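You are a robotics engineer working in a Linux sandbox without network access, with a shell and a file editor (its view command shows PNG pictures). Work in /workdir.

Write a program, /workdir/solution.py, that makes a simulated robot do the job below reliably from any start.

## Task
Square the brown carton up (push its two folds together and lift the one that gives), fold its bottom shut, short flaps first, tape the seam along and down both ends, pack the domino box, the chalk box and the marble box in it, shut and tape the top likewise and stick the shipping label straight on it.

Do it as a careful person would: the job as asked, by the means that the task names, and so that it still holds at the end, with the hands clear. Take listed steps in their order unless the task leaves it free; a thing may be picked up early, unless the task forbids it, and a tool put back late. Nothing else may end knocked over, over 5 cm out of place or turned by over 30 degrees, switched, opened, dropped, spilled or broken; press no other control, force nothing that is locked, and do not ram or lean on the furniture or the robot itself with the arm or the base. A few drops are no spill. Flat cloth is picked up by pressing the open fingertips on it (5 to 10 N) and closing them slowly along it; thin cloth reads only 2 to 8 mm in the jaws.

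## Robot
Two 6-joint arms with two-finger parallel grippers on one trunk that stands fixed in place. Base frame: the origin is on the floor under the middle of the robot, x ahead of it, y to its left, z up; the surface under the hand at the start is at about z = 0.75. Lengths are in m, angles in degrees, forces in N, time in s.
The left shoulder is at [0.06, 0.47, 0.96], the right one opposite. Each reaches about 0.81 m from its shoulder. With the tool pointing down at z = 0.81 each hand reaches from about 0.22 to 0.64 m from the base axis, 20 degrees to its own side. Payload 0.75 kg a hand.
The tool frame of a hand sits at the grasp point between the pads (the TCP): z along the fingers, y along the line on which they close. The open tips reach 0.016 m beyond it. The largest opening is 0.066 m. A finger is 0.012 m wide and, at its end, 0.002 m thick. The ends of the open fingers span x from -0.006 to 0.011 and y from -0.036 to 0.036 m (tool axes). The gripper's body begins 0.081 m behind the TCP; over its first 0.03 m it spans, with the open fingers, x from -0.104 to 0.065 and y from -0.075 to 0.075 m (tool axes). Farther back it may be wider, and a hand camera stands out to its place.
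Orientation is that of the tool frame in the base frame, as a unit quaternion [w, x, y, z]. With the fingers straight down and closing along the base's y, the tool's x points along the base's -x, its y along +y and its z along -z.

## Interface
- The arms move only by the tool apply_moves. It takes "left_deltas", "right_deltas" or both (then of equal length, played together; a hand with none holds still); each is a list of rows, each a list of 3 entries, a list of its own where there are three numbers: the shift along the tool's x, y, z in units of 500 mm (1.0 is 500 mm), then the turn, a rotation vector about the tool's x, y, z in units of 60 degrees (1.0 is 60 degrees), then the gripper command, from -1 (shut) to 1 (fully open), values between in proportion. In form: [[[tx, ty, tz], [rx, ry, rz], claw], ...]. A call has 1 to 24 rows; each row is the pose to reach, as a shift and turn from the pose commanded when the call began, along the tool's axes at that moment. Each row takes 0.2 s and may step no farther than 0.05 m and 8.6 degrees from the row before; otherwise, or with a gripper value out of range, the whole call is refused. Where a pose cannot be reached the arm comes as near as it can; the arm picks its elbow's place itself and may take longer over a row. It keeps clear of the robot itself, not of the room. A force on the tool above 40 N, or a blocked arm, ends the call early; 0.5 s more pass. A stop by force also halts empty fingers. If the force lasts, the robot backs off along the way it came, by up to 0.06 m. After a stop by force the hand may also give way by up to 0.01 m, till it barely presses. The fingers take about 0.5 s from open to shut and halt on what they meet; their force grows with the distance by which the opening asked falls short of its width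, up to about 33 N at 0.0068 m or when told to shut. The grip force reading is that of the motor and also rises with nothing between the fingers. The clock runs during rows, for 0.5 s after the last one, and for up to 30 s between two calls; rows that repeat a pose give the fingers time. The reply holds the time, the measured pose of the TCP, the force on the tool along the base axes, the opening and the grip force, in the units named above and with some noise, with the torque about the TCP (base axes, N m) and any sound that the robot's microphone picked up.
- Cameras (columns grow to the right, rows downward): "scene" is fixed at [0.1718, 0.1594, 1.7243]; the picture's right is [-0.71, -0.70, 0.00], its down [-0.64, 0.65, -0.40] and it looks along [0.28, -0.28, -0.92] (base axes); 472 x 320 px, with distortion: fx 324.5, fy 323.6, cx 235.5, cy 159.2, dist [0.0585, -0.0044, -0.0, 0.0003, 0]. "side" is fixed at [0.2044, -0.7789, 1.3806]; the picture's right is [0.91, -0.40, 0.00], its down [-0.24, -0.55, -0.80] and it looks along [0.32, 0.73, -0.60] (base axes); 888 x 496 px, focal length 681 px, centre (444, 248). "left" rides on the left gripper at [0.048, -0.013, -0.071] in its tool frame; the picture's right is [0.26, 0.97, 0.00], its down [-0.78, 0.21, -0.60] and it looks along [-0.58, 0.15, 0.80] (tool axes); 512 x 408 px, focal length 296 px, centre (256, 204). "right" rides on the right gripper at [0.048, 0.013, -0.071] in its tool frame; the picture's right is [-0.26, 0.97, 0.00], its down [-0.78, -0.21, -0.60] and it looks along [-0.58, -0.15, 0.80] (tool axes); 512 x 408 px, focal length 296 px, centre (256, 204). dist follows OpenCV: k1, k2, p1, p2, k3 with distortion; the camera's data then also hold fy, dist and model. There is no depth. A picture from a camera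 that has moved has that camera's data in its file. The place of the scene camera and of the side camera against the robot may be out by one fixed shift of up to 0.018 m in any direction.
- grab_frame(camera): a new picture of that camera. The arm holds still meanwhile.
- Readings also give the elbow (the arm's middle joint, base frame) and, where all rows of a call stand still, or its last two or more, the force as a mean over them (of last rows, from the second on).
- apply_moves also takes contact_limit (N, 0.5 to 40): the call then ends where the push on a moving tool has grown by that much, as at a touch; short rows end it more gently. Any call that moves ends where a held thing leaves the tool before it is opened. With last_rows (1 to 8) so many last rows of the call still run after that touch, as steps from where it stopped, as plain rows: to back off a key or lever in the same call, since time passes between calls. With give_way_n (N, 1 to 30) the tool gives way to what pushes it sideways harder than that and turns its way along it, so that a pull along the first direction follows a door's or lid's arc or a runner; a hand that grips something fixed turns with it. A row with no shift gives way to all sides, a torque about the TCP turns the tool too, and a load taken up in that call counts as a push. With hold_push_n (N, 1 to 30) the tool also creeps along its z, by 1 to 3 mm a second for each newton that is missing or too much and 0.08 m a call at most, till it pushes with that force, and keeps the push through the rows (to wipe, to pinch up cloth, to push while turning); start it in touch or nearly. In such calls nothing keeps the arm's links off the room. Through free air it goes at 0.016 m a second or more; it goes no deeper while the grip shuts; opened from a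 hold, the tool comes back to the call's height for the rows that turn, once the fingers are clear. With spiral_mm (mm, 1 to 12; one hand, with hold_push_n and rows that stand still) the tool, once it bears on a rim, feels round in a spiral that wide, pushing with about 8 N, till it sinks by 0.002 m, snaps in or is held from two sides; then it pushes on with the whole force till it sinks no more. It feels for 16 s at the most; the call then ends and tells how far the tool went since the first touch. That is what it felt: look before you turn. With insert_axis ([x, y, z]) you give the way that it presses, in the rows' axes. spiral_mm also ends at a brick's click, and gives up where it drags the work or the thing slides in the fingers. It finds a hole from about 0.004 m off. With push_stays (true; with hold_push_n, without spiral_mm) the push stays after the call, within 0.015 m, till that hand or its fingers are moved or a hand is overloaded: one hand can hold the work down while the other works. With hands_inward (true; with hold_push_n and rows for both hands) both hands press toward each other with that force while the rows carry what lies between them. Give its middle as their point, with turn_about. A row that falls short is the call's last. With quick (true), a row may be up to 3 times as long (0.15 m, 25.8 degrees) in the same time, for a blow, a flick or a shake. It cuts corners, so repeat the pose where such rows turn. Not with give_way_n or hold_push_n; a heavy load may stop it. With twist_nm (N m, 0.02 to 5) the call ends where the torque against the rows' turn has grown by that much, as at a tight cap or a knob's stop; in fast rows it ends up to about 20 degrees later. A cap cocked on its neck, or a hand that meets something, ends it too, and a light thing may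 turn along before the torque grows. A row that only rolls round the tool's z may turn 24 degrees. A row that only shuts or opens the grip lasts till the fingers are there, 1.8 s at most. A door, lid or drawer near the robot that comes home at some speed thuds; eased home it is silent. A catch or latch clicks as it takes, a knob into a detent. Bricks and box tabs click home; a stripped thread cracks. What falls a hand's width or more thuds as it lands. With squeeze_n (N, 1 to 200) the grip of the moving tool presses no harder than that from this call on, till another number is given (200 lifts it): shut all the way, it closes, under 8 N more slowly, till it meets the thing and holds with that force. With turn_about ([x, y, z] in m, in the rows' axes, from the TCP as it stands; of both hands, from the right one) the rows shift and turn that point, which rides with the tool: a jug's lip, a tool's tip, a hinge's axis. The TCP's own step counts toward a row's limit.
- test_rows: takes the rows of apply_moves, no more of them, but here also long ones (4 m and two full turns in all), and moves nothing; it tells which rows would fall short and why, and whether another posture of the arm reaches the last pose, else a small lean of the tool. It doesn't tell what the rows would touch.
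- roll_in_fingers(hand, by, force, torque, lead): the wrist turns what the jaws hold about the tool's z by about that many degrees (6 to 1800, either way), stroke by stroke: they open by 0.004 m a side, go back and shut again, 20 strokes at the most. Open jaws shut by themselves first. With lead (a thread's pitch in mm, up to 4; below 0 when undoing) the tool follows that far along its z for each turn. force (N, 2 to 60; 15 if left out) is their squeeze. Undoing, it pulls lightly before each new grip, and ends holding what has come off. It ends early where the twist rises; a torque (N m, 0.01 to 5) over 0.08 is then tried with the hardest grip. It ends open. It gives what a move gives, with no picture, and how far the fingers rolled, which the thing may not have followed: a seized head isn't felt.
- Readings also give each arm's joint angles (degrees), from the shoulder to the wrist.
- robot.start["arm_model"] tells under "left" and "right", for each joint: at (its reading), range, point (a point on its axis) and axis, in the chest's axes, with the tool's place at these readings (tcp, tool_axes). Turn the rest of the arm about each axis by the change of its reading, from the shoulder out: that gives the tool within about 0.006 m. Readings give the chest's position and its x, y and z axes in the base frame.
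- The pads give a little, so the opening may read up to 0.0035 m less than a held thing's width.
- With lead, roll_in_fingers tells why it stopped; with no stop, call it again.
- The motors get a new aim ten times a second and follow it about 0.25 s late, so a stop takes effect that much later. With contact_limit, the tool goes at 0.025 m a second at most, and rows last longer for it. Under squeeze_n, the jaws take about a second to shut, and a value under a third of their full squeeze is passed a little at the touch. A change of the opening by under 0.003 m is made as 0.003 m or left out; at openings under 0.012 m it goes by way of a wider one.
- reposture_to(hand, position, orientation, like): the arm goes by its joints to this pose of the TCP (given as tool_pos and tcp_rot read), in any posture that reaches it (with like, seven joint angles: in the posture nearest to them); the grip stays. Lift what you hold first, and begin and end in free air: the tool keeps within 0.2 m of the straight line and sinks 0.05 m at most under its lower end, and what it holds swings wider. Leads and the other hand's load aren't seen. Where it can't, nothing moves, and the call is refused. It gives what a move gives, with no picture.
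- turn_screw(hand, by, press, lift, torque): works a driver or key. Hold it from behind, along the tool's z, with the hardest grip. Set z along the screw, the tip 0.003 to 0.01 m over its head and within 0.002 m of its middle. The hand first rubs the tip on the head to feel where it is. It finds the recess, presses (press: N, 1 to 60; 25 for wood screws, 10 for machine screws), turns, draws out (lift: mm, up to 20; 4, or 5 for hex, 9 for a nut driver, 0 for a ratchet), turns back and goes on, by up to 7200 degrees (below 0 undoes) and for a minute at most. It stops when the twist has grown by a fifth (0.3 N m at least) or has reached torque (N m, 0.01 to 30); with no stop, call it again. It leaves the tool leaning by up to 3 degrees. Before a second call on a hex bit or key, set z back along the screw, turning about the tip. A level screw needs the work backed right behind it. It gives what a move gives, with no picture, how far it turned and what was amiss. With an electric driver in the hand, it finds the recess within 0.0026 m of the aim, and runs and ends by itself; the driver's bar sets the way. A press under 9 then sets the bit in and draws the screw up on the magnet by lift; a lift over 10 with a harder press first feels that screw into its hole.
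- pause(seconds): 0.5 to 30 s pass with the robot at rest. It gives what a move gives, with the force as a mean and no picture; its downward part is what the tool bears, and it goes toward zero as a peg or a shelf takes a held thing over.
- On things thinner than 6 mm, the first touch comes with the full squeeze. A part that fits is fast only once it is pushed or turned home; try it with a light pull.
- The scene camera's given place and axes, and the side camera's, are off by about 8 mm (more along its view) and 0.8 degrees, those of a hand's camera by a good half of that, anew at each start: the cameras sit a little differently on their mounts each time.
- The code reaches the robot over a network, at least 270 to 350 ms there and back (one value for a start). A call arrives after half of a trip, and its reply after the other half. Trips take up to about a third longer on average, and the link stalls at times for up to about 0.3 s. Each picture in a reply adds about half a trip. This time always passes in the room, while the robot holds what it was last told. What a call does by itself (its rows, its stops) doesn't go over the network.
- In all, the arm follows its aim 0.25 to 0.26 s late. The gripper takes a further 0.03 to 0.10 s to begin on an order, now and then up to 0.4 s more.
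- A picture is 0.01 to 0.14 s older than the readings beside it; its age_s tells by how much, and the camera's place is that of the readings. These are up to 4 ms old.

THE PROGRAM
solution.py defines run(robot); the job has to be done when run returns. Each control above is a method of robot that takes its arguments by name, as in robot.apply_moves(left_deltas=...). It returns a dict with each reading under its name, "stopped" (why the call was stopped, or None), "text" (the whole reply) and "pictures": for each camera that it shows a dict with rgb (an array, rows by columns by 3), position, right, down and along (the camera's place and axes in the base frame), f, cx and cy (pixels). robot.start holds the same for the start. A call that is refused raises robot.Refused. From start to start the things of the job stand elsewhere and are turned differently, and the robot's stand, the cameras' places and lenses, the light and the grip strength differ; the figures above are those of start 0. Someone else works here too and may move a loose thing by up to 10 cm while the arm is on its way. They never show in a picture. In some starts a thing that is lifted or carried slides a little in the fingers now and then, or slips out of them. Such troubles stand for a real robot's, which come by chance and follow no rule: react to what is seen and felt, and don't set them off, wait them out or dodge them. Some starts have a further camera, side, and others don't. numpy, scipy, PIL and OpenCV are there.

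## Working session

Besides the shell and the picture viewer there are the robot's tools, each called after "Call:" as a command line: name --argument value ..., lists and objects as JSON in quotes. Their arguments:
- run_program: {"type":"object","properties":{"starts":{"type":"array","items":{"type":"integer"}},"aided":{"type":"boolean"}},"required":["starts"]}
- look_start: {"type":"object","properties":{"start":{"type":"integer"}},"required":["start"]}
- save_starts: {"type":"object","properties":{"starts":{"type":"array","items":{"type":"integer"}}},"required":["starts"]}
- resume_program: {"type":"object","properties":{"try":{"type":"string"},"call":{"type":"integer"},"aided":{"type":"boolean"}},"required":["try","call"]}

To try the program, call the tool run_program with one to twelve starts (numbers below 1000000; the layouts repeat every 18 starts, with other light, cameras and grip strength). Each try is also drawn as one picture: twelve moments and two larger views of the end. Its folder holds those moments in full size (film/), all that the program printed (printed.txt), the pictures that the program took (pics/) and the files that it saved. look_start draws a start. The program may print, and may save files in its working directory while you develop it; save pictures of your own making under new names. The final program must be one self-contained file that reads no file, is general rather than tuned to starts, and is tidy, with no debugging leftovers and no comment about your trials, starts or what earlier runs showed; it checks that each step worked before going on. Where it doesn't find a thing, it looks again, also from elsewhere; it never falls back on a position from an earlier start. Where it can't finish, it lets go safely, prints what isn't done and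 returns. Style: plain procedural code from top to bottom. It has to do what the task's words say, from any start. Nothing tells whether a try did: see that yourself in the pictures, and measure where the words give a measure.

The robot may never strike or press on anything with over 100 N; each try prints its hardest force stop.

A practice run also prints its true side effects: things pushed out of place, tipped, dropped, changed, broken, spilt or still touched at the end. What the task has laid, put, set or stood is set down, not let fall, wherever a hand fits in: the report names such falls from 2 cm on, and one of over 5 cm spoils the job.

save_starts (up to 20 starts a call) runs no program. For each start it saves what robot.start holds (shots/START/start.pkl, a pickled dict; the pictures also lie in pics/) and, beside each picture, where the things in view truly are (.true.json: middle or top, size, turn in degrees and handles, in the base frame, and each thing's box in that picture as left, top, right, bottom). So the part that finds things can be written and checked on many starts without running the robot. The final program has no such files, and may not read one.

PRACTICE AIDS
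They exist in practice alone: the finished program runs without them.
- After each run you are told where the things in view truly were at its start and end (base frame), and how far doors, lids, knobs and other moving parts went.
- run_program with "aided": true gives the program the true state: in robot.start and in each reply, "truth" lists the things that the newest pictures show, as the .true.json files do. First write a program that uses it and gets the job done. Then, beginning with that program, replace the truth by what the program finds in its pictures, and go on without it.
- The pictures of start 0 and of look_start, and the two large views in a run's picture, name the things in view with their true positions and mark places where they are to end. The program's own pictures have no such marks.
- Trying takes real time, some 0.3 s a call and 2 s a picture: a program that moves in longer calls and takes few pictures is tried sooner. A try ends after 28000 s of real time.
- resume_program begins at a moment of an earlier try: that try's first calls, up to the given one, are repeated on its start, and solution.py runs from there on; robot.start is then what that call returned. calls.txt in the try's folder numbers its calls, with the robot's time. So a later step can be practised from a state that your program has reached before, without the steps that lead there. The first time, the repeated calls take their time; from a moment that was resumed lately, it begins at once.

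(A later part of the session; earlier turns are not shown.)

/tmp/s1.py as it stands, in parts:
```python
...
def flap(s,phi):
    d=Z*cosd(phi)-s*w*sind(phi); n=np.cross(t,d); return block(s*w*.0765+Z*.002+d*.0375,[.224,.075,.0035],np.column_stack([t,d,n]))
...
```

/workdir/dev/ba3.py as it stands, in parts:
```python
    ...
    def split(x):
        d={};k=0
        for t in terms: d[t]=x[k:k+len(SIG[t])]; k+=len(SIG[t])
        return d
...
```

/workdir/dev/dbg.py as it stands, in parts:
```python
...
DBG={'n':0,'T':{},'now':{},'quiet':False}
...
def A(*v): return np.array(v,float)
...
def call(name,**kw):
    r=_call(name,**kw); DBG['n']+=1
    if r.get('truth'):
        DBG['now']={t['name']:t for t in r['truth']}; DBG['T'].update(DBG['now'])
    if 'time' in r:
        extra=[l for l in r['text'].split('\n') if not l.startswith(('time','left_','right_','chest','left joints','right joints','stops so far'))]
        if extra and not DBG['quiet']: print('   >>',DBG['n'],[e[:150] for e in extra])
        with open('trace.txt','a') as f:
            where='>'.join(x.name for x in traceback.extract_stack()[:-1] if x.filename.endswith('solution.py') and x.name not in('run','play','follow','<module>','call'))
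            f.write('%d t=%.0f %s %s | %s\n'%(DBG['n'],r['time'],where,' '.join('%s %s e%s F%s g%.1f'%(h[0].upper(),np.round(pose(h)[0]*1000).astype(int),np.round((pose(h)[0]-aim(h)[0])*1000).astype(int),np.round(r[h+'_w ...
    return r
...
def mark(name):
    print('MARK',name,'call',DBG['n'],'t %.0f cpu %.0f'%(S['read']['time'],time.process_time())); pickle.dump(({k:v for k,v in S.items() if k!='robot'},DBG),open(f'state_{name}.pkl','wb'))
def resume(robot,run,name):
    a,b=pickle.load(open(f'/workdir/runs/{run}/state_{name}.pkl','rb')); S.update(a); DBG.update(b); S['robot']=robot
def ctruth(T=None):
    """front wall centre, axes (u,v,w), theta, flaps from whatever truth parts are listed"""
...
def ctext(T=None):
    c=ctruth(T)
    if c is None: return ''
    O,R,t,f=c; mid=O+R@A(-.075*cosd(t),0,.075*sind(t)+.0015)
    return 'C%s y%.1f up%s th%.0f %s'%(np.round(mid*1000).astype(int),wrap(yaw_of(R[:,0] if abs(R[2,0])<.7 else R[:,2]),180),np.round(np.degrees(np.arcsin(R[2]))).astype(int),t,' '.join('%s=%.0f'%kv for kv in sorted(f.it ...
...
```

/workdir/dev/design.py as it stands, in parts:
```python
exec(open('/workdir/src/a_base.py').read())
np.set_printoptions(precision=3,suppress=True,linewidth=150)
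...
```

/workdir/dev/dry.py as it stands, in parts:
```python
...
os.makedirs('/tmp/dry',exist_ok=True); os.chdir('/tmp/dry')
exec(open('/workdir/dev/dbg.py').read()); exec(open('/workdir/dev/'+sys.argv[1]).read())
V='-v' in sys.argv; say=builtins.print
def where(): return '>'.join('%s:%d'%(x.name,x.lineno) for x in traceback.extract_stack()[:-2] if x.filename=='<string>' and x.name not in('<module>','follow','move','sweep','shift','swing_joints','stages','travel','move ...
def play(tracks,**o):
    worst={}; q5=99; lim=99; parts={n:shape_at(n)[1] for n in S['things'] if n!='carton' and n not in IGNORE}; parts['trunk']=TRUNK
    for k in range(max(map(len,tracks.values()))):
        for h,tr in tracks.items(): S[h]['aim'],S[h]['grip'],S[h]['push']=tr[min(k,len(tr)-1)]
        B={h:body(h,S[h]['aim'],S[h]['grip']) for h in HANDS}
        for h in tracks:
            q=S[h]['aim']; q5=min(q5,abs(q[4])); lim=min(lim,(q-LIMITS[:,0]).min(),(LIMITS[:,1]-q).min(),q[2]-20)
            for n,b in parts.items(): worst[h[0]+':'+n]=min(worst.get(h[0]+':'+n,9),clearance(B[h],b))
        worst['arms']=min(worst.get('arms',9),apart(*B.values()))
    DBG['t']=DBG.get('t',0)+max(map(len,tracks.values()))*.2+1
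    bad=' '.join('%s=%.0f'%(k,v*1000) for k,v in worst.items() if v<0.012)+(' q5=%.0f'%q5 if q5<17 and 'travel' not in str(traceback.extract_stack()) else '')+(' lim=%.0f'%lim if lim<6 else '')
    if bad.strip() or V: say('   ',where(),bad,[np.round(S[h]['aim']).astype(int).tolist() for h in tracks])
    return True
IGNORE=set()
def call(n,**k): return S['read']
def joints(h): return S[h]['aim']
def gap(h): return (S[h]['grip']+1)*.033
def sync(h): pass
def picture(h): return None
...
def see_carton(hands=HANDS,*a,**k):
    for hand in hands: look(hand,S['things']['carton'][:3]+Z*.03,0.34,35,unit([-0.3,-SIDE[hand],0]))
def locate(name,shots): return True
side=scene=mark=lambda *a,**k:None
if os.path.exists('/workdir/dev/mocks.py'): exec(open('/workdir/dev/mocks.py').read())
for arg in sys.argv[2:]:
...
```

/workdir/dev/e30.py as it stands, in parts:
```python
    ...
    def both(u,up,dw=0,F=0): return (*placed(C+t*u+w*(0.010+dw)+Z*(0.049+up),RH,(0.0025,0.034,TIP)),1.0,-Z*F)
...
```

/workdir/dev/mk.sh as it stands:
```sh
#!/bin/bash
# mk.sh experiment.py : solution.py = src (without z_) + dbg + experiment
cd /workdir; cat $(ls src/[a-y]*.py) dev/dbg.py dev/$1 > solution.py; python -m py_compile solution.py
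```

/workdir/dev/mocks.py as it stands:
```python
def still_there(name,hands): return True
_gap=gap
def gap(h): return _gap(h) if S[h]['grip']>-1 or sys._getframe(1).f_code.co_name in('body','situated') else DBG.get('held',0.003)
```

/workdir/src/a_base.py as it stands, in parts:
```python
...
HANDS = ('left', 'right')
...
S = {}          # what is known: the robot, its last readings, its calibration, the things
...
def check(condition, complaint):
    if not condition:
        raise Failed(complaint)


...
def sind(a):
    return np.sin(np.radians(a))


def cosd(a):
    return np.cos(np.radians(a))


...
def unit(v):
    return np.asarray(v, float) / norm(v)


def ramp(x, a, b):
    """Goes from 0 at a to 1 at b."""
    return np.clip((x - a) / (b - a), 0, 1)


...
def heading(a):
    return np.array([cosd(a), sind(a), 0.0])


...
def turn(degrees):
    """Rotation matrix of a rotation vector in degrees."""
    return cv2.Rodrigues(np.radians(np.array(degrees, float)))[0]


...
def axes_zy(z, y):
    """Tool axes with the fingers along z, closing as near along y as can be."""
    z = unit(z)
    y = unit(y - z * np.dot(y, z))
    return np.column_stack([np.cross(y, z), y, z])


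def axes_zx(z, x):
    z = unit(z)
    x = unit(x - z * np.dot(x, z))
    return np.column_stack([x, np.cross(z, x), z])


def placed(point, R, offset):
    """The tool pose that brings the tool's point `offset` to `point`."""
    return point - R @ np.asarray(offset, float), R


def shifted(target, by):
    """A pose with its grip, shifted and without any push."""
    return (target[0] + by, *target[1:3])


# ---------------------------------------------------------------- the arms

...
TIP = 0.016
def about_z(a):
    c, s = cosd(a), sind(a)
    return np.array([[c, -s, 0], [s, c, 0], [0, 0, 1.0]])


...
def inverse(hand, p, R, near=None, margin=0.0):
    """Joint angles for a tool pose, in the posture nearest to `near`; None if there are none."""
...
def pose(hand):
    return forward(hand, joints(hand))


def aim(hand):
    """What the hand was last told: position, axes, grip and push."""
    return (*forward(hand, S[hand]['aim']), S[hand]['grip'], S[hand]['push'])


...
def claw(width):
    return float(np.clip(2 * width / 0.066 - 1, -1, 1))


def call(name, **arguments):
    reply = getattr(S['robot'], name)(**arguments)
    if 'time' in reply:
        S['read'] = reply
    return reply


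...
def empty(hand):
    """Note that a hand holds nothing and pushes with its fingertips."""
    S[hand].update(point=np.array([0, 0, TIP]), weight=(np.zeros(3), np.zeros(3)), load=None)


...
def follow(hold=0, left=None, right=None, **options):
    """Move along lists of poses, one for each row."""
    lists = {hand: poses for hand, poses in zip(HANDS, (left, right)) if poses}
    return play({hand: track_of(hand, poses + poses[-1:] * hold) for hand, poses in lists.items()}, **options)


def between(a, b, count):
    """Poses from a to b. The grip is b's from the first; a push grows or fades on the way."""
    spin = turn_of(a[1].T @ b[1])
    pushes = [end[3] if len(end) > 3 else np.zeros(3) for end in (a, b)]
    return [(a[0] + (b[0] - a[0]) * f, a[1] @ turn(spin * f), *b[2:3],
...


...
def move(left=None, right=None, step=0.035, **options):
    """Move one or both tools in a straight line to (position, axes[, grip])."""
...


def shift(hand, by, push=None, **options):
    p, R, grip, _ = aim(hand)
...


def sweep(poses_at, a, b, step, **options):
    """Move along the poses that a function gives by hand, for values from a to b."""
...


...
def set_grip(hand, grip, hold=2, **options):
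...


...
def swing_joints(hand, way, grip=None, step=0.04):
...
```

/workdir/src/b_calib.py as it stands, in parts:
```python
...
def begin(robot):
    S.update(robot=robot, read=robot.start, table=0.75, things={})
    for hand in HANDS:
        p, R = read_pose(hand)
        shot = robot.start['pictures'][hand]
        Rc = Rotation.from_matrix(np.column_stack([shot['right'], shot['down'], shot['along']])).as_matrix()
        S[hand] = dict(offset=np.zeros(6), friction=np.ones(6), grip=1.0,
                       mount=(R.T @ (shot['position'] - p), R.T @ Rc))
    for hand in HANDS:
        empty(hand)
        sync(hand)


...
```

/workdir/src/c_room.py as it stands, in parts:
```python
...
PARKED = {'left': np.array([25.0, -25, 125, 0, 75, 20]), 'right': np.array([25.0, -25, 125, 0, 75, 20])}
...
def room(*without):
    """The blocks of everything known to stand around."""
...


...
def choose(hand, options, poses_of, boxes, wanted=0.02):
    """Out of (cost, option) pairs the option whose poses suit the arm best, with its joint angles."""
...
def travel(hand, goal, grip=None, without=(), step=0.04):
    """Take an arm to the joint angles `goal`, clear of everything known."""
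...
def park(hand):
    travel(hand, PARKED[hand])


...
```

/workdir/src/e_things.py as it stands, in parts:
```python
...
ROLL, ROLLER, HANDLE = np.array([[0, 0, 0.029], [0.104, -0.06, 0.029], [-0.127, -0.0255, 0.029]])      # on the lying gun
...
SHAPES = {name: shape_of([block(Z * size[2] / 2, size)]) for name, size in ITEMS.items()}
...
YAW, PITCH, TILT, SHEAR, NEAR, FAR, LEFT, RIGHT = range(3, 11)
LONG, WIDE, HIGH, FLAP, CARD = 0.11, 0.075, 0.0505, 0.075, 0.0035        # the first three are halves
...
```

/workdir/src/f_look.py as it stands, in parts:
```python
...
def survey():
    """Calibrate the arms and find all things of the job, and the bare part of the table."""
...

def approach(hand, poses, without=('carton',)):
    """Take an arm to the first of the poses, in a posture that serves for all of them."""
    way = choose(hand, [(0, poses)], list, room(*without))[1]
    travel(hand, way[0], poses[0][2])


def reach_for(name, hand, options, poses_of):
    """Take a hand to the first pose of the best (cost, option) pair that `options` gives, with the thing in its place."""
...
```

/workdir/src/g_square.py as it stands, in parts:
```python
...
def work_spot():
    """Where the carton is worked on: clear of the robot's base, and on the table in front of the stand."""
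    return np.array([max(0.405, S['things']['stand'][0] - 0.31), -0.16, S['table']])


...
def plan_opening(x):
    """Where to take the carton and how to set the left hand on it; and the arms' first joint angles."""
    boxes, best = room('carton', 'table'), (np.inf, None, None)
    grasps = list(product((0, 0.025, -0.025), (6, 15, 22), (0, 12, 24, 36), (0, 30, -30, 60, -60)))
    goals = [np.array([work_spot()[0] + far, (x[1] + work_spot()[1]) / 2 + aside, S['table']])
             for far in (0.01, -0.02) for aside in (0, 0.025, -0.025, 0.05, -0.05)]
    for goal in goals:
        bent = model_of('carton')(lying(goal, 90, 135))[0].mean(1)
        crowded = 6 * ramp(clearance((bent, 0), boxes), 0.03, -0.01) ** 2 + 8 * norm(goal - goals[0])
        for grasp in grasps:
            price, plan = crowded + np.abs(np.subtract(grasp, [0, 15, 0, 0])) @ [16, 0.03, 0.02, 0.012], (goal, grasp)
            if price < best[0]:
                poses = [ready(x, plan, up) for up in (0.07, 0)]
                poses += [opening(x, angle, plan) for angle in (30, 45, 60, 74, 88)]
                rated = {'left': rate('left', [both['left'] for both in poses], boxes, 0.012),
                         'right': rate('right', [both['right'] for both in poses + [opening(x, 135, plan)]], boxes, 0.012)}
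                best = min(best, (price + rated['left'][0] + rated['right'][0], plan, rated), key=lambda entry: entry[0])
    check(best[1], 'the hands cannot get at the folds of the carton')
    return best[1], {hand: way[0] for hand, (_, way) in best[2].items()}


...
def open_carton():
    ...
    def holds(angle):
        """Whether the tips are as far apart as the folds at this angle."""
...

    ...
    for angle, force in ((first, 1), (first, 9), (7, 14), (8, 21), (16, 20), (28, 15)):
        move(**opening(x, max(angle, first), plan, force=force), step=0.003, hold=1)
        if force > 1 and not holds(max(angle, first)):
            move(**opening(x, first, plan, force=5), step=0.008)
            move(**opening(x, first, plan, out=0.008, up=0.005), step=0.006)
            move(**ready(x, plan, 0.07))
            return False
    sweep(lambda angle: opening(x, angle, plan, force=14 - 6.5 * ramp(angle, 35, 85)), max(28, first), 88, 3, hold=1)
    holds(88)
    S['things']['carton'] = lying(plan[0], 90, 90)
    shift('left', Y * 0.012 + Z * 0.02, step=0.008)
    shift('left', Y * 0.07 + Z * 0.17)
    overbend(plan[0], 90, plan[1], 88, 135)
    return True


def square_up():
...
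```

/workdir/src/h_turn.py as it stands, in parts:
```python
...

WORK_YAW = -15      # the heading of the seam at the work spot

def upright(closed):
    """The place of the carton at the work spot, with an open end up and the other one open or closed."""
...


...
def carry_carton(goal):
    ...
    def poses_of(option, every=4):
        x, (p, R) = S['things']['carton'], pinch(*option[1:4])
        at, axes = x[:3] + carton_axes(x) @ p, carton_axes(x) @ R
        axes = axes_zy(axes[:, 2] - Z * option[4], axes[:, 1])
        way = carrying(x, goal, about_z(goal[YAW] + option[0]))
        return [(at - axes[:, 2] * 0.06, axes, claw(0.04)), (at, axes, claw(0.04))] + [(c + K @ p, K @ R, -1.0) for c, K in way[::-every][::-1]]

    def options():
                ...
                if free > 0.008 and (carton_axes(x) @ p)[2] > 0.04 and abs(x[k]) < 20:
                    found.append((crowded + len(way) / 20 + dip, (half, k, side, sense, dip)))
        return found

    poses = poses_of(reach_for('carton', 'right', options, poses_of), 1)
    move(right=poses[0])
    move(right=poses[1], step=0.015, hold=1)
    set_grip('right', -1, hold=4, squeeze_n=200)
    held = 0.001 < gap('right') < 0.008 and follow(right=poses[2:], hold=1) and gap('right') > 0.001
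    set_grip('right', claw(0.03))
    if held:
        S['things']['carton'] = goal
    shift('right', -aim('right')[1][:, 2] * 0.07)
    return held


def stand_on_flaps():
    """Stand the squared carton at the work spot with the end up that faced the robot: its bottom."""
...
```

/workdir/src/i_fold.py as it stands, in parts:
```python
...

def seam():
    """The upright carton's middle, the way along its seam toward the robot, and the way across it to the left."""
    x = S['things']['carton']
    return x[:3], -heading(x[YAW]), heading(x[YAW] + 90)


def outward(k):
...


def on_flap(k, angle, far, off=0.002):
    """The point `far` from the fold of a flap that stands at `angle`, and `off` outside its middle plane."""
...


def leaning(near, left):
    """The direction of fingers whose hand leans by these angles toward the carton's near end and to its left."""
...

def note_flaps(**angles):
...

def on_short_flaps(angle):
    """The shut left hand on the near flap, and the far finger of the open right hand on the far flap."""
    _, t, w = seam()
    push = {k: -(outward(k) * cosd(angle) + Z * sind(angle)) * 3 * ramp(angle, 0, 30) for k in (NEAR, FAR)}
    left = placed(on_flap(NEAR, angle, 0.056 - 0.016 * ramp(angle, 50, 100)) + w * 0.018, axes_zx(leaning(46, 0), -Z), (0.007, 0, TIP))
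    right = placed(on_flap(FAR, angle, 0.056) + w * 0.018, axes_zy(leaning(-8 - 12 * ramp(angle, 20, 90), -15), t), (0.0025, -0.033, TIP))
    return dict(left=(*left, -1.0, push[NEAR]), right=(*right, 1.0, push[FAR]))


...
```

```bash
cd /workdir && python - <<'E'
import re
def sub(f,a,b):
    s=open(f).read(); assert a in s,(f,a); open(f,'w').write(s.replace(a,b))
sub('src/a_base.py',"""        S['read'] = reply
    return reply""","""        S['read'] = reply
        S['snapped'] |= 'snap' in reply['text']
    return reply""")
sub('src/b_calib.py',"table=0.75, things={})","table=0.75, things={}, snapped=False)")
sub('src/f_look.py','''def approach(hand, poses, without=('carton',)):
    """Take an arm to the first of the poses, in a posture that serves for all of them."""
    way = choose(hand, [(0, poses)], list, room(*without))[1]
    travel(hand, way[0], poses[0][2])
''','''def approach(hand, options, poses_of):
    """Take a hand to the first pose of the option that suits its arm best; the earlier ones are preferred."""
    option, way = choose(hand, [(0.15 * k, option) for k, option in enumerate(options)], poses_of, room('carton'))
    travel(hand, way[0], poses_of(option)[0][2])
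    return option
''')
sub('src/g_square.py',"max(0.405, S['things']['stand'][0] - 0.31), -0.16,","max(0.405, S['things']['stand'][0] - 0.32), -0.155,")
s=open('src/g_square.py').read(); s=re.sub(r"        print\(DBG.*\n","",s); s=s.replace("    holds(88)\n",""); open('src/g_square.py','w').write(s)
s=open('src/i_fold.py').read()
s=s[:s.index('def on_short_flaps')]+'''def on_short_flaps(angle, left=0):
    """The shut left hand on the near flap, and the far finger of the open right hand on the far flap."""
    _, t, w = seam()
    push = {k: -(outward(k) * cosd(angle) + Z * sind(angle)) * 3 * ramp(angle, 0, 30) for k in (NEAR, FAR)}
    near = placed(on_flap(NEAR, angle, 0.056 - 0.016 * ramp(angle, 50, 100)) + w * 0.018, axes_zx(leaning(46, left), -Z), FLANK)
    far = placed(on_flap(FAR, angle, 0.056) + w * 0.018, axes_zy(leaning(-8 - 12 * ramp(angle, 20, 90), -15), t), (0.0025, -0.033, TIP))
    return dict(left=(*near, -1.0, push[NEAR]), right=(*far, 1.0, push[FAR]))


def astride(near, left, up, force=0.0):
    """The open right hand with the tip of its near finger at this place over the middle of the carton's top."""
    middle, t, w = seam()
    point = middle + t * near + w * left + Z * (HIGH + up)
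    return (*placed(point, axes_zy(leaning(-20, -15), t), (0.0025, 0.034, TIP)), 1.0, -Z * force)


def on_left_flap(angle, azimuth, force=5.0):
    """The shut left hand with the flank of its fingers on the edge of the left flap, and at last with their tips on it."""
    _, t, w = seam()
    back, lean, inset = w * cosd(azimuth) + t * sind(azimuth), 90 - 24 * ramp(angle, 45, 80), 0.022 * ramp(angle, 72, 55)
    point = on_flap(LEFT, angle, FLAP - 0.02 * ramp(angle, 70, 88)) + t * (0.087 - 0.012 * ramp(angle, 55, 88))
    R = axes_zx(-back * sind(lean) - Z * cosd(lean), -Z)
    return (*placed(point, R, FLANK + [0.3 * inset, 0, -inset]), -1.0, -force * (Z + w * 0.3 * ramp(angle, 70, 45)))


def on_right_flap(angle, sense, force=3.0):
    """The open right hand with its outer finger on the right flap. The other one comes to stand on the left flap."""
    _, t, w = seam()
    point = on_flap(RIGHT, angle, 0.058 - 0.008 * ramp(angle, 60, 90)) - t * 0.055 - w * 0.018 * sind(max(-angle, 0))
    push = (w * cosd(angle) - Z * sind(angle)) * force * ramp(angle, 0, 30)
    return (*placed(point, axes_zy(leaning(-10, 0), w * sense), (0.0025, -0.026 * sense, TIP)), claw(0.052), push)


def over_seam(azimuth, lean, force=0.0):
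    """The left hand with a finger on each of the long flaps, at the near end."""
    middle, t, w = seam()
    back = t * cosd(azimuth) + w * sind(azimuth)
    R = axes_zx(-back * sind(lean) - Z * cosd(lean), -Z)
    return (*placed(middle + t * 0.082 + Z * (HIGH + 0.002), R, FLANK), claw(0.036 / cosd(azimuth)), -Z * force)


def set_on(hand, target):
    """Lower a hand from above on to what it is to press, and press."""
    move(**{hand: shifted(target, Z * 0.008)}, step=0.02)
    move(**{hand: target[:3]}, step=0.004)
    move(**{hand: target}, hold=2)


def fold_short_flaps():
    """Fold both short flaps in, and keep them down with the right hand."""
    first = min(-15, *S['things']['carton'][NEAR:LEFT] - 12)
    approach('right', [0], lambda _: [shifted(on_short_flaps(first)['right'], Z * 0.04), astride(0.047, 0.01, 0)])
    left = approach('left', (0, 12, 24), lambda left: [shifted(on_short_flaps(first, left)['left'], Z * 0.05 + seam()[1] * 0.02),
                                                       on_short_flaps(50, left)['left'], on_short_flaps(100, left)['left']])
    move(**on_short_flaps(first, left), step=0.02)
    sweep(lambda angle: on_short_flaps(angle, left), first, 100, 4.5, hold=1)
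    move(right=astride(0.03, 0.014, 0.0025, 3), step=0.005)
    move(right=astride(0.047, 0.01, -0.0145, 5.5), step=0.005, hold=1)
    note_flaps(near=90, far=90)
    shift('left', Z * 0.09 + seam()[1] * 0.07)


def fold_long_flaps():
    """Fold the left flap and then the right one over the short ones. The left hand stays on both."""
    first = S['things']['carton'][LEFT]
    azimuth = approach('left', (33, 20, 8), lambda azimuth: [shifted(on_left_flap(first, azimuth), Z * 0.04)]
                       + [on_left_flap(angle, azimuth) for angle in (first, 45, 70, 90)])
    set_on('left', on_left_flap(first, azimuth, 3))
    sweep(lambda angle: dict(left=on_left_flap(angle, azimuth)), first, 55, 4, hold=1)
    move(right=astride(0.04, 0.002, 0.05), step=0.01)
    move(right=astride(0.02, 0, 0.11))
    sweep(lambda angle: dict(left=on_left_flap(angle, azimuth, 5 + 6 * ramp(angle, 70, 90))), 55, 90, 3, hold=1)
    note_flaps(left=90)
    first = S['things']['carton'][RIGHT] - 16
    sense = approach('right', (1, -1), lambda sense: [shifted(on_right_flap(first, sense), Z * 0.05), on_right_flap(90, sense)])
    move(right=on_right_flap(first, sense), step=0.015)
    sweep(lambda angle: dict(right=on_right_flap(angle, sense, 3 + 9 * ramp(angle, 75, 90))), first, 90, 4.5, hold=1)
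    note_flaps(right=90)
    shift('left', Z * 0.05)
    option = approach('left', product((35, 20, 48), (45, 35, 55)), lambda option: [shifted(over_seam(*option), Z * 0.04), over_seam(*option)])
    set_on('left', over_seam(*option, 12))
    shift('right', Z * 0.1)
'''
s=s.replace("def seam():","FLANK = np.array([0.0075, 0, TIP])      # the lower edge of the fingertips of a leaning hand\n\n\ndef seam():")
open('src/i_fold.py','w').write(s)
E
cat > src/j_tape.py <<'E'


# ---------------------------------------------------------------- taping

GRIP = np.array([-0.083, -0.0255, 0.023])       # where the lying gun is gripped
NOSE = np.array([0.104, -0.067, 0])             # the corner on which it is tipped up
GUN_MIDDLE = np.array([-0.01, -0.017, 0.029])
GUN_WAY = [np.array(q, float) for q in ((-10, -12, 122, 90, 55, 130), (0, -12, 102, 0, 16, 0), (0, -12, 102, 0, -16, 0),
                                        (0, -12, 105, -85, -40, 88))]       # turns the wrist over while the gun hangs
END, TOP = LONG + CARD + 0.012, HIGH + 0.014       # the roller's middle on an end wall and on the top


def gun_axes(tilt, t):
    """The axes of the upright gun whose nose points down and by `tilt` toward t, the way that it tapes."""
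    return axes_zx(np.cross(Z, t), t * sind(tilt) - Z * cosd(tilt))


def hold_gun(p, R):
    """Note the gun's place in the right hand."""
    S['right'].update(held=(p, R), point=p + R @ ROLLER, load=p + SHAPES['gun'][0][::3, 0] @ R.T)


def with_gun(spot, point, axes):
    """The right hand's pose that brings a spot of the gun to a point."""
    p, R = S['right']['held']
    return (*placed(point, axes @ R.T, p + R @ spot), -1.0)


def tipping(x, roll, swing):
    """The right hand's poses from the gun lying at x to the gun in the air. It is too heavy to be lifted level."""
    flat, t = about_z(x[YAW]), heading(x[YAW] + 180 - swing)
    first, last, nose = flat @ turn(X * roll), gun_axes(-62, t), x[:3] + flat @ NOSE
    poses = [with_gun(GRIP, x[:3] + flat @ GRIP, first)]
    for _, axes in between((nose, first), (nose, last), 16):
        poses.append(with_gun(NOSE, nose + Z * 0.01 * np.sqrt(1 - axes[2, 2] ** 2), axes))
    return poses + between(poses[-1], with_gun(NOSE, nose + Z * 0.15, gun_axes(-72, t)), 6)


def take_gun():
    """Pick the gun up and bring it over the table's far side. Gives where it lay and how it was taken."""
    def poses_of(option):
        poses = tipping(S['things']['gun'], *option)
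        return [(poses[0][0] - poses[0][1][:, 2] * 0.1, poses[0][1], claw(0.05))] + poses[::2]

    flipped = np.diag([1.0, -1, -1])
    S['right']['held'] = -flipped @ GRIP, flipped
    options = [(abs(roll) / 20 + abs(swing - 30) / 60, (roll, swing)) for roll in (0, 6, 11) for swing in (0, 15, 30, 45)]
    option = reach_for('gun', 'right', lambda: options, poses_of)
    move(right=poses_of(option)[0])
    x = S['things'].pop('gun')
    poses = tipping(x, *option)
    move(right=(*poses[0][:2], claw(0.05)), step=0.02, hold=1)
    set_grip('right', -1, hold=4, squeeze_n=200)
    check(0.015 < gap('right') < 0.028, 'the gun was missed')
    hold_gun(*S['right']['held'])
    follow(right=poses[1:17])
    S['right']['weight'] = Z * 4.5, flipped @ (GUN_MIDDLE - GRIP)
    follow(right=poses[17:])
    swing_joints('right', GUN_WAY)
    return x, option


def put_gun_back(x, option):
    swing_joints('right', GUN_WAY[::-1])
    poses = tipping(x, *option)[::-1]
    swing_joints('right', [inverse('right', *poses[0][:2], near=GUN_WAY[0])])
    follow(right=poses[1:7])
    empty('right')
    follow(right=poses[7:], hold=1)
    set_grip('right', claw(0.05), hold=3)
    S['things']['gun'] = x
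    shift('right', -poses[-1][1][:, 2] * 0.1)


def rolling(near, up, tilt, push=0 * Z):
    """The right hand's pose with the gun's roller at this place from the carton's middle."""
    middle, t, _ = seam()
    return (*with_gun(ROLLER, middle + t * near + Z * up, gun_axes(tilt, t)), push)


def beside_seam(near, left, force=0.0):
    """The shut left hand on the left flap, clear of the gun's way."""
    middle, _, w = seam()
    return (*placed(middle + w * 0.06 + Z * (HIGH + 0.002), axes_zx(leaning(near, left), -Z), FLANK), -1.0, -Z * force)


def lay_tape():
    """Roll the tape up the far end, along the seam and down the near end, and cut it."""
    _, t, w = seam()
    swing_joints('right', [inverse('right', *rolling(-END - 0.025, 0.13, 10)[:2], near=GUN_WAY[-1])])
    move(right=rolling(-END - 0.012, 0, 14), step=0.02, hold=1)
    move(right=rolling(-END, 0, 14, t * 8), step=0.003, hold=2)
    S['snapped'] = False
    move(right=rolling(-END, TOP - 0.012, 14, t * 8), step=0.006)
    for target in (rolling(-END + 0.004, TOP + 0.006, 14, t * 6), rolling(-END + 0.034, TOP + 0.003, 12),
                   rolling(-END + 0.034, TOP, 8, -Z * 7)):
        move(right=target, step=0.004)
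    move(right=rolling(-0.01, TOP, -22, -Z * 8), step=0.008)
    shift('left', Z * 0.04 + w * 0.03)
    option = approach('left', ((10, 48), (22, 48), (34, 48), (-5, 48), (34, 56)),
                      lambda option: [shifted(beside_seam(*option), Z * 0.04 + w * 0.03), beside_seam(*option)])
    set_on('left', beside_seam(*option, 12))
    move(right=rolling(0.06, TOP, -45, -Z * 9), step=0.008)
    move(right=rolling(END - 0.012, TOP, -56, -Z * 8), step=0.008, hold=1)
    move(right=rolling(END + 0.008, TOP - 0.004, -54), step=0.004)
    move(right=rolling(END + 0.006, TOP - 0.026, -54), step=0.004)
    move(right=rolling(END, TOP - 0.026, -54, -t * 10), step=0.003)
    move(right=rolling(END, -0.008, -54, -t * 10), step=0.006, hold=1)
    for tilt in (-48, -42, -36, -30, -24):
        if not S['snapped']:
            move(right=rolling(END, -0.008, tilt, -t * 9), step=0.006, hold=1)
    move(right=rolling(END + 0.03, 0, -30), step=0.006, hold=1)
    check(S['snapped'], 'the tape is not cut')
    shift('left', Z * 0.1 + w * 0.1)
    move(right=rolling(END + 0.01, 0.12, -25))
    park('left')


def close_end():
    """Fold the carton's upper end shut and tape it."""
    fold_short_flaps()
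    fold_long_flaps()
    taken = take_gun()
    lay_tape()
    put_gun_back(*taken)
E
python - <<'E'
def sub(f,a,b):
    s=open(f).read(); assert a in s,(f,a); open(f,'w').write(s.replace(a,b))
sub('/workdir/src/h_turn.py',"""        return [(at - axes[:, 2] * 0.06, axes, claw(0.04)), (at, axes, claw(0.04))] + [(c + K @ p, K @ R, -1.0) for c, K in way[::-every][::-1]]
""","""        held = [(c + K @ p, K @ R, -1.0) for c, K in way[::-every][::-1]]
        return [backed((at, axes), 0.06), (at, axes, claw(0.04)), *held, backed(held[-1], 0.05)]
""")
sub('/workdir/src/h_turn.py',"follow(right=poses[2:], hold=1)","follow(right=poses[2:-1], hold=1)")
sub('/workdir/src/h_turn.py',"    shift('right', -aim('right')[1][:, 2] * 0.07)\n","    move(right=backed(aim('right'), 0.05))\n")
sub('/workdir/src/h_turn.py',"WORK_YAW = -15 ","WORK_YAW = -20 ")
sub('/workdir/src/a_base.py',"# ---------------------------------------------------------------- the arms",'''def backed(target, far, width=0.04):
    """A pose drawn back along the fingers, with these open."""
    return target[0] - target[1][:, 2] * far, target[1], claw(width)


# ---------------------------------------------------------------- the arms''')
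sub('/workdir/src/j_tape.py',"[(poses[0][0] - poses[0][1][:, 2] * 0.1, poses[0][1], claw(0.05))]","[backed(poses[0], 0.1, 0.05)]")
sub('/workdir/src/j_tape.py',"shift('right', -poses[-1][1][:, 2] * 0.1)","move(right=backed(poses[-1], 0.1, 0.05))")
sub('/workdir/dev/mocks.py',"else DBG.get('held',0.003)","else 0.02 if 'gun' not in S['things'] else 0.05 if 'item' in str(traceback.extract_stack()) else 0.003")
sub('/workdir/dev/dry.py',"def call(n,**k): return S['read']","def call(n,**k): return S['read']\n_move=move\ndef move(*a,**k):\n    S['snapped']=True; return _move(*a,**k)")
E
cat > dev/e46.py <<'E'
def stages():
    S['things']['carton']=upright(False); park('left'); park('right')
    close_end()
    S['things']['carton']=upright(True); note_flaps(left=-25,right=-25)
    close_end()
E
python dev/dry.py e46.py $(cat dev/all.txt)
```

```text
009_start0
    close_end:123>take_gun:59  q5=3 [[0, -12, 105, -85, -40, 88]]
    close_end:125>put_gun_back:64  q5=3 [[-10, -12, 122, 90, 55, 130]]
    close_end:123>take_gun:59  q5=3 [[0, -12, 105, -85, -40, 88]]
    close_end:125>put_gun_back:64  q5=3 [[-10, -12, 122, 90, 55, 130]]
    ok, robot time 374 cpu 4
009_start1
    close_end:123>take_gun:59  q5=3 [[0, -12, 105, -85, -40, 88]]
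    close_end:125>put_gun_back:64  q5=3 [[-10, -12, 122, 90, 55, 130]]
    close_end:123>take_gun:59  q5=3 [[0, -12, 105, -85, -40, 88]]
    close_end:124>lay_tape:91 r:stand=5 [[7, 41, 85, -74, -68, 65]]
    close_end:124>lay_tape:92 r:stand=7 [[8, 39, 88, -72, -68, 64]]
    close_end:125>put_gun_back:64  q5=3 [[-10, -12, 122, 90, 55, 130]]
    ok, robot time 375 cpu 4
060_start2
    close_end:123>take_gun:59  q5=3 [[0, -12, 105, -85, -40, 88]]
    close_end:124>lay_tape:115  q5=17 [[61, -24, 128, -31, -17, 5]]
    close_end:125>put_gun_back:64  q5=3 [[-10, -12, 122, 90, 55, 130]]
    close_end:123>take_gun:59  q5=3 [[0, -12, 105, -85, -40, 88]]
    close_end:125>put_gun_back:64  q5=3 [[-10, -12, 122, 90, 55, 130]]
    ok, robot time 374 cpu 3
060_start3
    close_end:123>take_gun:59  q5=3 [[0, -12, 105, -85, -40, 88]]
    close_end:125>put_gun_back:64  q5=3 [[-10, -12, 122, 90, 55, 130]]
    close_end:123>take_gun:59  q5=3 [[0, -12, 105, -85, -40, 88]]
    close_end:125>put_gun_back:64  q5=3 [[-10, -12, 122, 90, 55, 130]]
    ok, robot time 373 cpu 4
060_start4
    close_end:123>take_gun:59  q5=3 [[0, -12, 105, -85, -40, 88]]
    close_end:124>lay_tape:115  q5=17 [[61, -24, 129, -31, -17, 5]]
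    close_end:125>put_gun_back:64  q5=3 [[-10, -12, 122, 90, 55, 130]]
    close_end:123>take_gun:59  q5=3 [[0, -12, 105, -85, -40, 88]]
    close_end:125>put_gun_back:64  q5=3 [[-10, -12, 122, 90, 55, 130]]
    ok, robot time 374 cpu 4
060_start5
    FAILED [('close_end', 121), ('fold_short_flaps', 87), ('approach', 126), ('choose', 106)] the right arm has no room or no reach
060_start6
    close_end:123>take_gun:59  q5=3 [[0, -12, 105, -85, -40, 88]]
    close_end:125>put_gun_back:64  q5=3 [[-10, -12, 122, 90, 55, 130]]
    close_end:123>take_gun:59  q5=3 [[0, -12, 105, -85, -40, 88]]
    close_end:125>put_gun_back:64  q5=3 [[-10, -12, 122, 90, 55, 130]]
    ok, robot time 374 cpu 4
009_start7
    close_end:123>take_gun:59  q5=3 [[0, -12, 105, -85, -40, 88]]
    close_end:125>put_gun_back:64  q5=3 [[-10, -12, 122, 90, 55, 130]]
    close_end:123>take_gun:59  q5=3 [[0, -12, 105, -85, -40, 88]]
    close_end:125>put_gun_back:64  q5=3 [[-10, -12, 122, 90, 55, 130]]
    ok, robot time 373 cpu 3
060_start8
    close_end:123>take_gun:59  q5=3 [[0, -12, 105, -85, -40, 88]]
    close_end:125>put_gun_back:64  q5=3 [[-10, -12, 122, 90, 55, 130]]
    close_end:123>take_gun:59  q5=3 [[0, -12, 105, -85, -40, 88]]
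    close_end:125>put_gun_back:64  q5=3 [[-10, -12, 122, 90, 55, 130]]
    ok, robot time 373 cpu 3
```

```bash
cd /workdir && python - <<'E'
def sub(f,a,b):
    s=open(f).read(); assert a in s,(f,a); open(f,'w').write(s.replace(a,b))
sub('/workdir/dev/dry.py',"    if bad.strip() or V: say(","""    flip=len(tracks)==1 and 'swing_joints' in str(traceback.extract_stack()) and q5<17
    if flip and not V and bad.strip().startswith('q5'): return True
    if 'worst' in DBG:
        for k,v in [(k,v*1000) for k,v in worst.items()]+[('q5',99 if flip else q5),('lim',lim)]:
            if v<DBG['worst'].get(k,(25,))[0]: DBG['worst'][k]=(v,where().split('>')[-1])
    elif bad.strip() or V: say(""")
E
cat > dev/e46.py <<'E'
def stages():
  global work_spot,WORK_YAW
  gun=S['things']['gun']
  for x in ((.39,.40) if S['things']['stand'][0]<.6 else (.416,)):
   for y in(-.15,-.17,-.19):
    for WORK_YAW in(-14,-22,-30):
     work_spot=lambda:A(x,y,S['table']); DBG['worst']={}; S['things']['gun']=gun
     for h in HANDS: S[h]['aim']=PARKED[h]; empty(h)
     try:
      S['things']['carton']=upright(False); close_end()
      S['things']['carton']=upright(True); note_flaps(left=-25,right=-25); close_end()
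      print(x,y,WORK_YAW,' '.join('%s=%.0f(%s)'%(k,v[0],v[1][-9:]) for k,v in DBG['worst'].items()))
     except Failed as e: print(x,y,WORK_YAW,[(x.name,x.lineno) for x in traceback.extract_tb(e.__traceback__)][2:3],e)
E
python dev/dry.py e46.py 009_start1:survey 060_start5:survey
```

```text
009_start1
0.39 -0.15 -14 l:trunk=18(roach:127) lim=14(h_for:136) arms=18(_flaps:93) q5=20(roach:127) r:trunk=18(_tape:105) r:gun=13(n_back:72) r:stand=8(y_tape:91)
0.39 -0.15 -22 arms=16(y_tape:99) lim=14(h_for:136) r:trunk=17(_tape:105) q5=16(_tape:115) r:gun=13(n_back:72) r:stand=21(y_tape:91)
0.39 -0.15 -30 arms=16(y_tape:99) lim=14(h_for:136) r:trunk=6(_tape:105) q5=21(_tape:115) r:gun=13(n_back:72)
0.39 -0.17 -14 lim=14(h_for:136) arms=18(_flaps:93) r:trunk=25(ke_gun:56) q5=23(roach:127) r:gun=13(n_back:72) r:stand=8(y_tape:91)
0.39 -0.17 -22 lim=11(set_on:80) arms=16(y_tape:99) r:trunk=21(_tape:105) q5=15(_tape:115) r:gun=13(n_back:72) r:stand=21(y_tape:91)
0.39 -0.17 -30 arms=16(y_tape:99) lim=12(set_on:80) r:trunk=25(ke_gun:56) q5=20(_tape:115) r:gun=13(n_back:72)
0.39 -0.19 -14 lim=13(_flaps:91) arms=18(_flaps:93) r:trunk=25(ke_gun:56) r:gun=13(n_back:72) l:trunk=23(roach:127) q5=22(flaps:114) r:stand=8(y_tape:91)
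0.39 -0.19 -22 lim=13(_flaps:91) arms=18(_flaps:93) r:trunk=25(ke_gun:56) q5=15(_tape:115) r:gun=13(n_back:72) r:stand=21(y_tape:91)
0.39 -0.19 -30 lim=14(h_for:136) arms=16(y_tape:99) r:trunk=25(ke_gun:56) q5=18(_tape:115) r:gun=13(n_back:72)
0.4 -0.15 -14 lim=13(flaps:117) arms=18(_flaps:93) q5=20(roach:127) r:trunk=25(ke_gun:56) r:gun=13(n_back:72) r:stand=-0(y_tape:91)
0.4 -0.15 -22 arms=16(y_tape:99) lim=14(set_on:80) r:trunk=25(ke_gun:56) q5=16(_tape:115) r:gun=13(n_back:72) r:stand=13(y_tape:91)
0.4 -0.15 -30 arms=16(y_tape:99) lim=14(set_on:81) r:trunk=10(_tape:105) q5=20(_tape:115) r:gun=13(n_back:72)
0.4 -0.17 -14 lim=14(h_for:136) arms=18(_flaps:93) q5=23(roach:127) r:trunk=25(ke_gun:56) r:gun=13(n_back:72) r:stand=-0(y_tape:91)
0.4 -0.17 -22 lim=14(h_for:136) arms=16(y_tape:99) r:trunk=25(ke_gun:56) q5=16(_tape:115) r:gun=13(n_back:72) r:stand=13(y_tape:91)
0.4 -0.17 -30 arms=16(y_tape:99) lim=14(h_for:136) r:trunk=25(ke_gun:56) q5=19(_tape:115) r:gun=13(n_back:72)
0.4 -0.19 -14 lim=12(set_on:80) arms=18(_flaps:93) r:trunk=25(ke_gun:56) r:gun=13(n_back:72) q5=23(flaps:114) r:stand=-0(y_tape:91)
0.4 -0.19 -22 lim=12(_flaps:91) arms=18(_flaps:93) r:trunk=25(ke_gun:56) q5=16(_tape:115) r:gun=13(n_back:72) r:stand=13(y_tape:91)
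0.4 -0.19 -30 lim=13(set_on:80) arms=16(y_tape:99) r:trunk=25(ke_gun:56) q5=17(_tape:115) r:gun=13(n_back:72)
    ok, robot time 6563 cpu 59
060_start5
0.416 -0.15 -14 [('fold_short_flaps', 87)] the right arm has no room or no reach
0.416 -0.15 -22 lim=10(flaps:117) arms=16(y_tape:99) q5=17(_tape:115) r:gun=16(n_back:72)
0.416 -0.15 -30 arms=16(y_tape:99) lim=12(ke_gun:58) r:trunk=25(_tape:105) q5=18(_tape:115) r:gun=16(n_back:72)
0.416 -0.17 -14 lim=11(flaps:117) arms=18(_flaps:93) q5=23(roach:127) r:gun=16(n_back:72)
0.416 -0.17 -22 lim=12(ke_gun:58) arms=18(_flaps:93) q5=17(_tape:115) r:gun=16(n_back:72)
0.416 -0.17 -30 arms=16(y_tape:99) lim=12(ke_gun:58) q5=17(_tape:115) r:gun=16(n_back:72)
0.416 -0.19 -14 lim=12(ke_gun:58) arms=18(_flaps:93) q5=23(flaps:107) r:gun=16(n_back:72)
0.416 -0.19 -22 lim=12(ke_gun:58) arms=18(_flaps:93) q5=18(_tape:115) r:gun=16(n_back:72)
0.416 -0.19 -30 lim=10(set_on:80) arms=16(y_tape:99) q5=15(_tape:115) r:gun=16(n_back:72)
    ok, robot time 2902 cpu 23
```

```bash
cd /workdir && python - <<'E'
def sub(f,a,b):
    s=open(f).read(); assert a in s,(f,a); open(f,'w').write(s.replace(a,b))
sub('src/g_square.py',"max(0.405, S['things']['stand'][0] - 0.32), -0.155,","max(0.395, S['things']['stand'][0] - 0.335), -0.16,")
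sub('src/g_square.py',"for far in (0.01, -0.02)","for far in (0.025, -0.005)")
sub('src/h_turn.py',"WORK_YAW = -20 ","WORK_YAW = -22 ")
sub('dev/dbg.py',"if h+'_deltas' in kw),ctext()))","if h+'_deltas' in kw),ctext()+gtext()))")
sub('dev/dbg.py',"a,b=pickle.load(open(f'/workdir/runs/{run}/state_{name}.pkl','rb')); S.update(a);","a,b=pickle.load(open(f'/workdir/runs/{run}/state_{name}.pkl','rb')); S.update(snapped=False); S.update(a);")
open('dev/dbg.py','a').write('''def gtruth():
    g=DBG['now'].get('red tape gun')
    if not g: return None
    p,R=pose('right'); d=unit(np.array(g['centre'])-g['handles'][0]); z=unit(R[:,2]-d*(d@R[:,2])); a=turn(z*10.3)@d; b=np.cross(-z,a)
    return np.array(g['centre'])+a*.037+b*.009+z*.029,np.column_stack([a,b,-z])
def gtext():
    g=gtruth()
    if 'gun' in S['things'] or g is None or 'carton' not in S['things']: return ''
    p,R=pose('right'); r=g[0]+g[1]@ROLLER; m,t,w=seam(); c=ctruth()
    if c: m=c[0]+c[1]@A(-.075*cosd(c[2]),0,.075*sind(c[2])+.0015)
    return ' G piv%.0f inp%.0f tool%s carton%s'%(np.degrees(np.arcsin(g[1][:,0]@R[:,2])),np.degrees(np.arcsin(g[1][:,0]@R[:,1])),np.round(R.T@(r-p)*1000).astype(int),np.round(A(t,w,Z)@(r-m)*1000).astype(int))
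def rep(tag):
    print(tag,DBG['n'],np.round(S['things']['carton'][:3]*1000),np.round(S['things']['carton'][3:11]),ctext()); mark(tag)
''')
sub('dev/dbg.py',"print('MARK',name,'call',DBG['n'],'t %.0f cpu %.0f'%(S['read']['time'],time.process_time()));","open('marks.txt','a').write('%s %d t %.0f cpu %.0f\\n'%(name,DBG['n'],S['read']['time'],time.process_time()));")
sub('dev/dry.py',"side=scene=mark=","rep=side=scene=mark=")
E
cat > dev/e45.py <<'E'
def stages():
    square_up(); rep('square')
    stand_on_flaps(); rep('stand')
    fold_short_flaps(); picture('left'); rep('short')
    fold_long_flaps(); picture('right'); rep('folded')
    taken=take_gun(); S['taken']=taken; picture('right'); rep('gun')
    lay_tape(); rep('taped')
    put_gun_back(*taken); rep('back')
    see_carton(HANDS,(LEFT,RIGHT)); rep('seen')
def run(robot):
    DBG['quiet']=True
    begin(robot); survey(); mark('survey')
    stages()
E
python dev/dry.py e45.py $(cat dev/all.txt) | cut -c1-170; bash dev/mk.sh e45.py
```

```text
009_start0
    square_up:123>open_carton:98 l:label=10 [[49, 53, 65, -3, 37, -71], [34, 15, 137, -6, 36, 160]]
    square_up:123>open_carton:107 l:label=10 [[49, 53, 65, -3, 37, -71], [35, 16, 135, -5, 37, 161]]
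    square_up:123>open_carton:107 l:label=10 [[49, 53, 65, -3, 37, -71], [35, 16, 135, -5, 37, 161]]
    square_up:123>open_carton:107 l:label=10 [[49, 53, 65, -3, 37, -71], [35, 14, 134, -5, 39, 160]]
    square_up:123>open_carton:107 l:label=10 [[49, 53, 65, -3, 37, -71], [35, 13, 134, -5, 40, 160]]
    square_up:123>open_carton:107 l:label=10 [[49, 53, 65, -3, 37, -71], [36, 10, 133, -5, 45, 160]]
    square_up:123>open_carton:107 l:label=10 [[49, 53, 65, -3, 37, -71], [36, 7, 130, -4, 51, 160]]
    lay_tape:115  q5=15 [[65, -25, 130, -11, -15, -14]]
    ok, robot time 276 cpu 13
009_start1
    lay_tape:115  q5=16 [[65, -24, 130, -11, -16, -15]]
    ok, robot time 272 cpu 5
060_start2
    lay_tape:115  q5=15 [[65, -25, 129, -12, -15, -14]]
    ok, robot time 275 cpu 8
060_start3
    square_up:123>open_carton:113 l:domino box=12 [[44, 51, 79, 70, 34, -101], [29, 15, 98, 0, 67, 119]]
    square_up:123>open_carton:115 l:domino box=8 [[43, 47, 82, 69, 35, -101]]
    lay_tape:115  q5=15 [[65, -25, 129, -11, -15, -14]]
    ok, robot time 270 cpu 5
060_start4
    square_up:123>open_carton:98 l:domino box=11 [[45, 60, 53, 14, 42, -88], [28, 16, 133, -7, 38, 155]]
    square_up:123>open_carton:107 l:domino box=11 [[45, 60, 53, 14, 42, -88], [29, 17, 131, -6, 39, 156]]
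    square_up:123>open_carton:107 l:domino box=11 [[45, 60, 53, 14, 42, -88], [29, 17, 131, -6, 39, 156]]
    square_up:123>open_carton:107 l:domino box=11 [[45, 60, 53, 14, 42, -88], [30, 15, 131, -6, 41, 155]]
    square_up:123>open_carton:107 l:domino box=11 [[45, 60, 53, 14, 42, -88], [30, 15, 131, -6, 42, 155]]
    square_up:123>open_carton:107 l:domino box=11 [[45, 60, 53, 14, 42, -88], [30, 12, 129, -5, 46, 155]]
    square_up:123>open_carton:107 l:domino box=11 [[45, 59, 53, 14, 42, -88], [31, 8, 126, -4, 52, 155]]
    lay_tape:115  q5=15 [[65, -25, 129, -12, -15, -14]]
    ok, robot time 275 cpu 12
060_start5
    square_up:123>open_carton:113 l:domino box=10 [[54, 60, 59, 54, 32, -76], [17, 3, 115, 0, 63, 107]]
    square_up:123>open_carton:115 l:domino box=6 [[53, 56, 64, 55, 32, -78]]
    lay_tape:115  q5=17 [[60, -23, 128, -28, -17, 1]]
    ok, robot time 274 cpu 15
060_start6
    lay_tape:115  q5=15 [[65, -25, 129, -11, -15, -14]]
    ok, robot time 269 cpu 5
009_start7
    lay_tape:115  q5=15 [[65, -25, 129, -11, -15, -14]]
    ok, robot time 270 cpu 9
060_start8
    lay_tape:115  q5=15 [[65, -25, 130, -11, -15, -14]]
    ok, robot time 269 cpu 5
```

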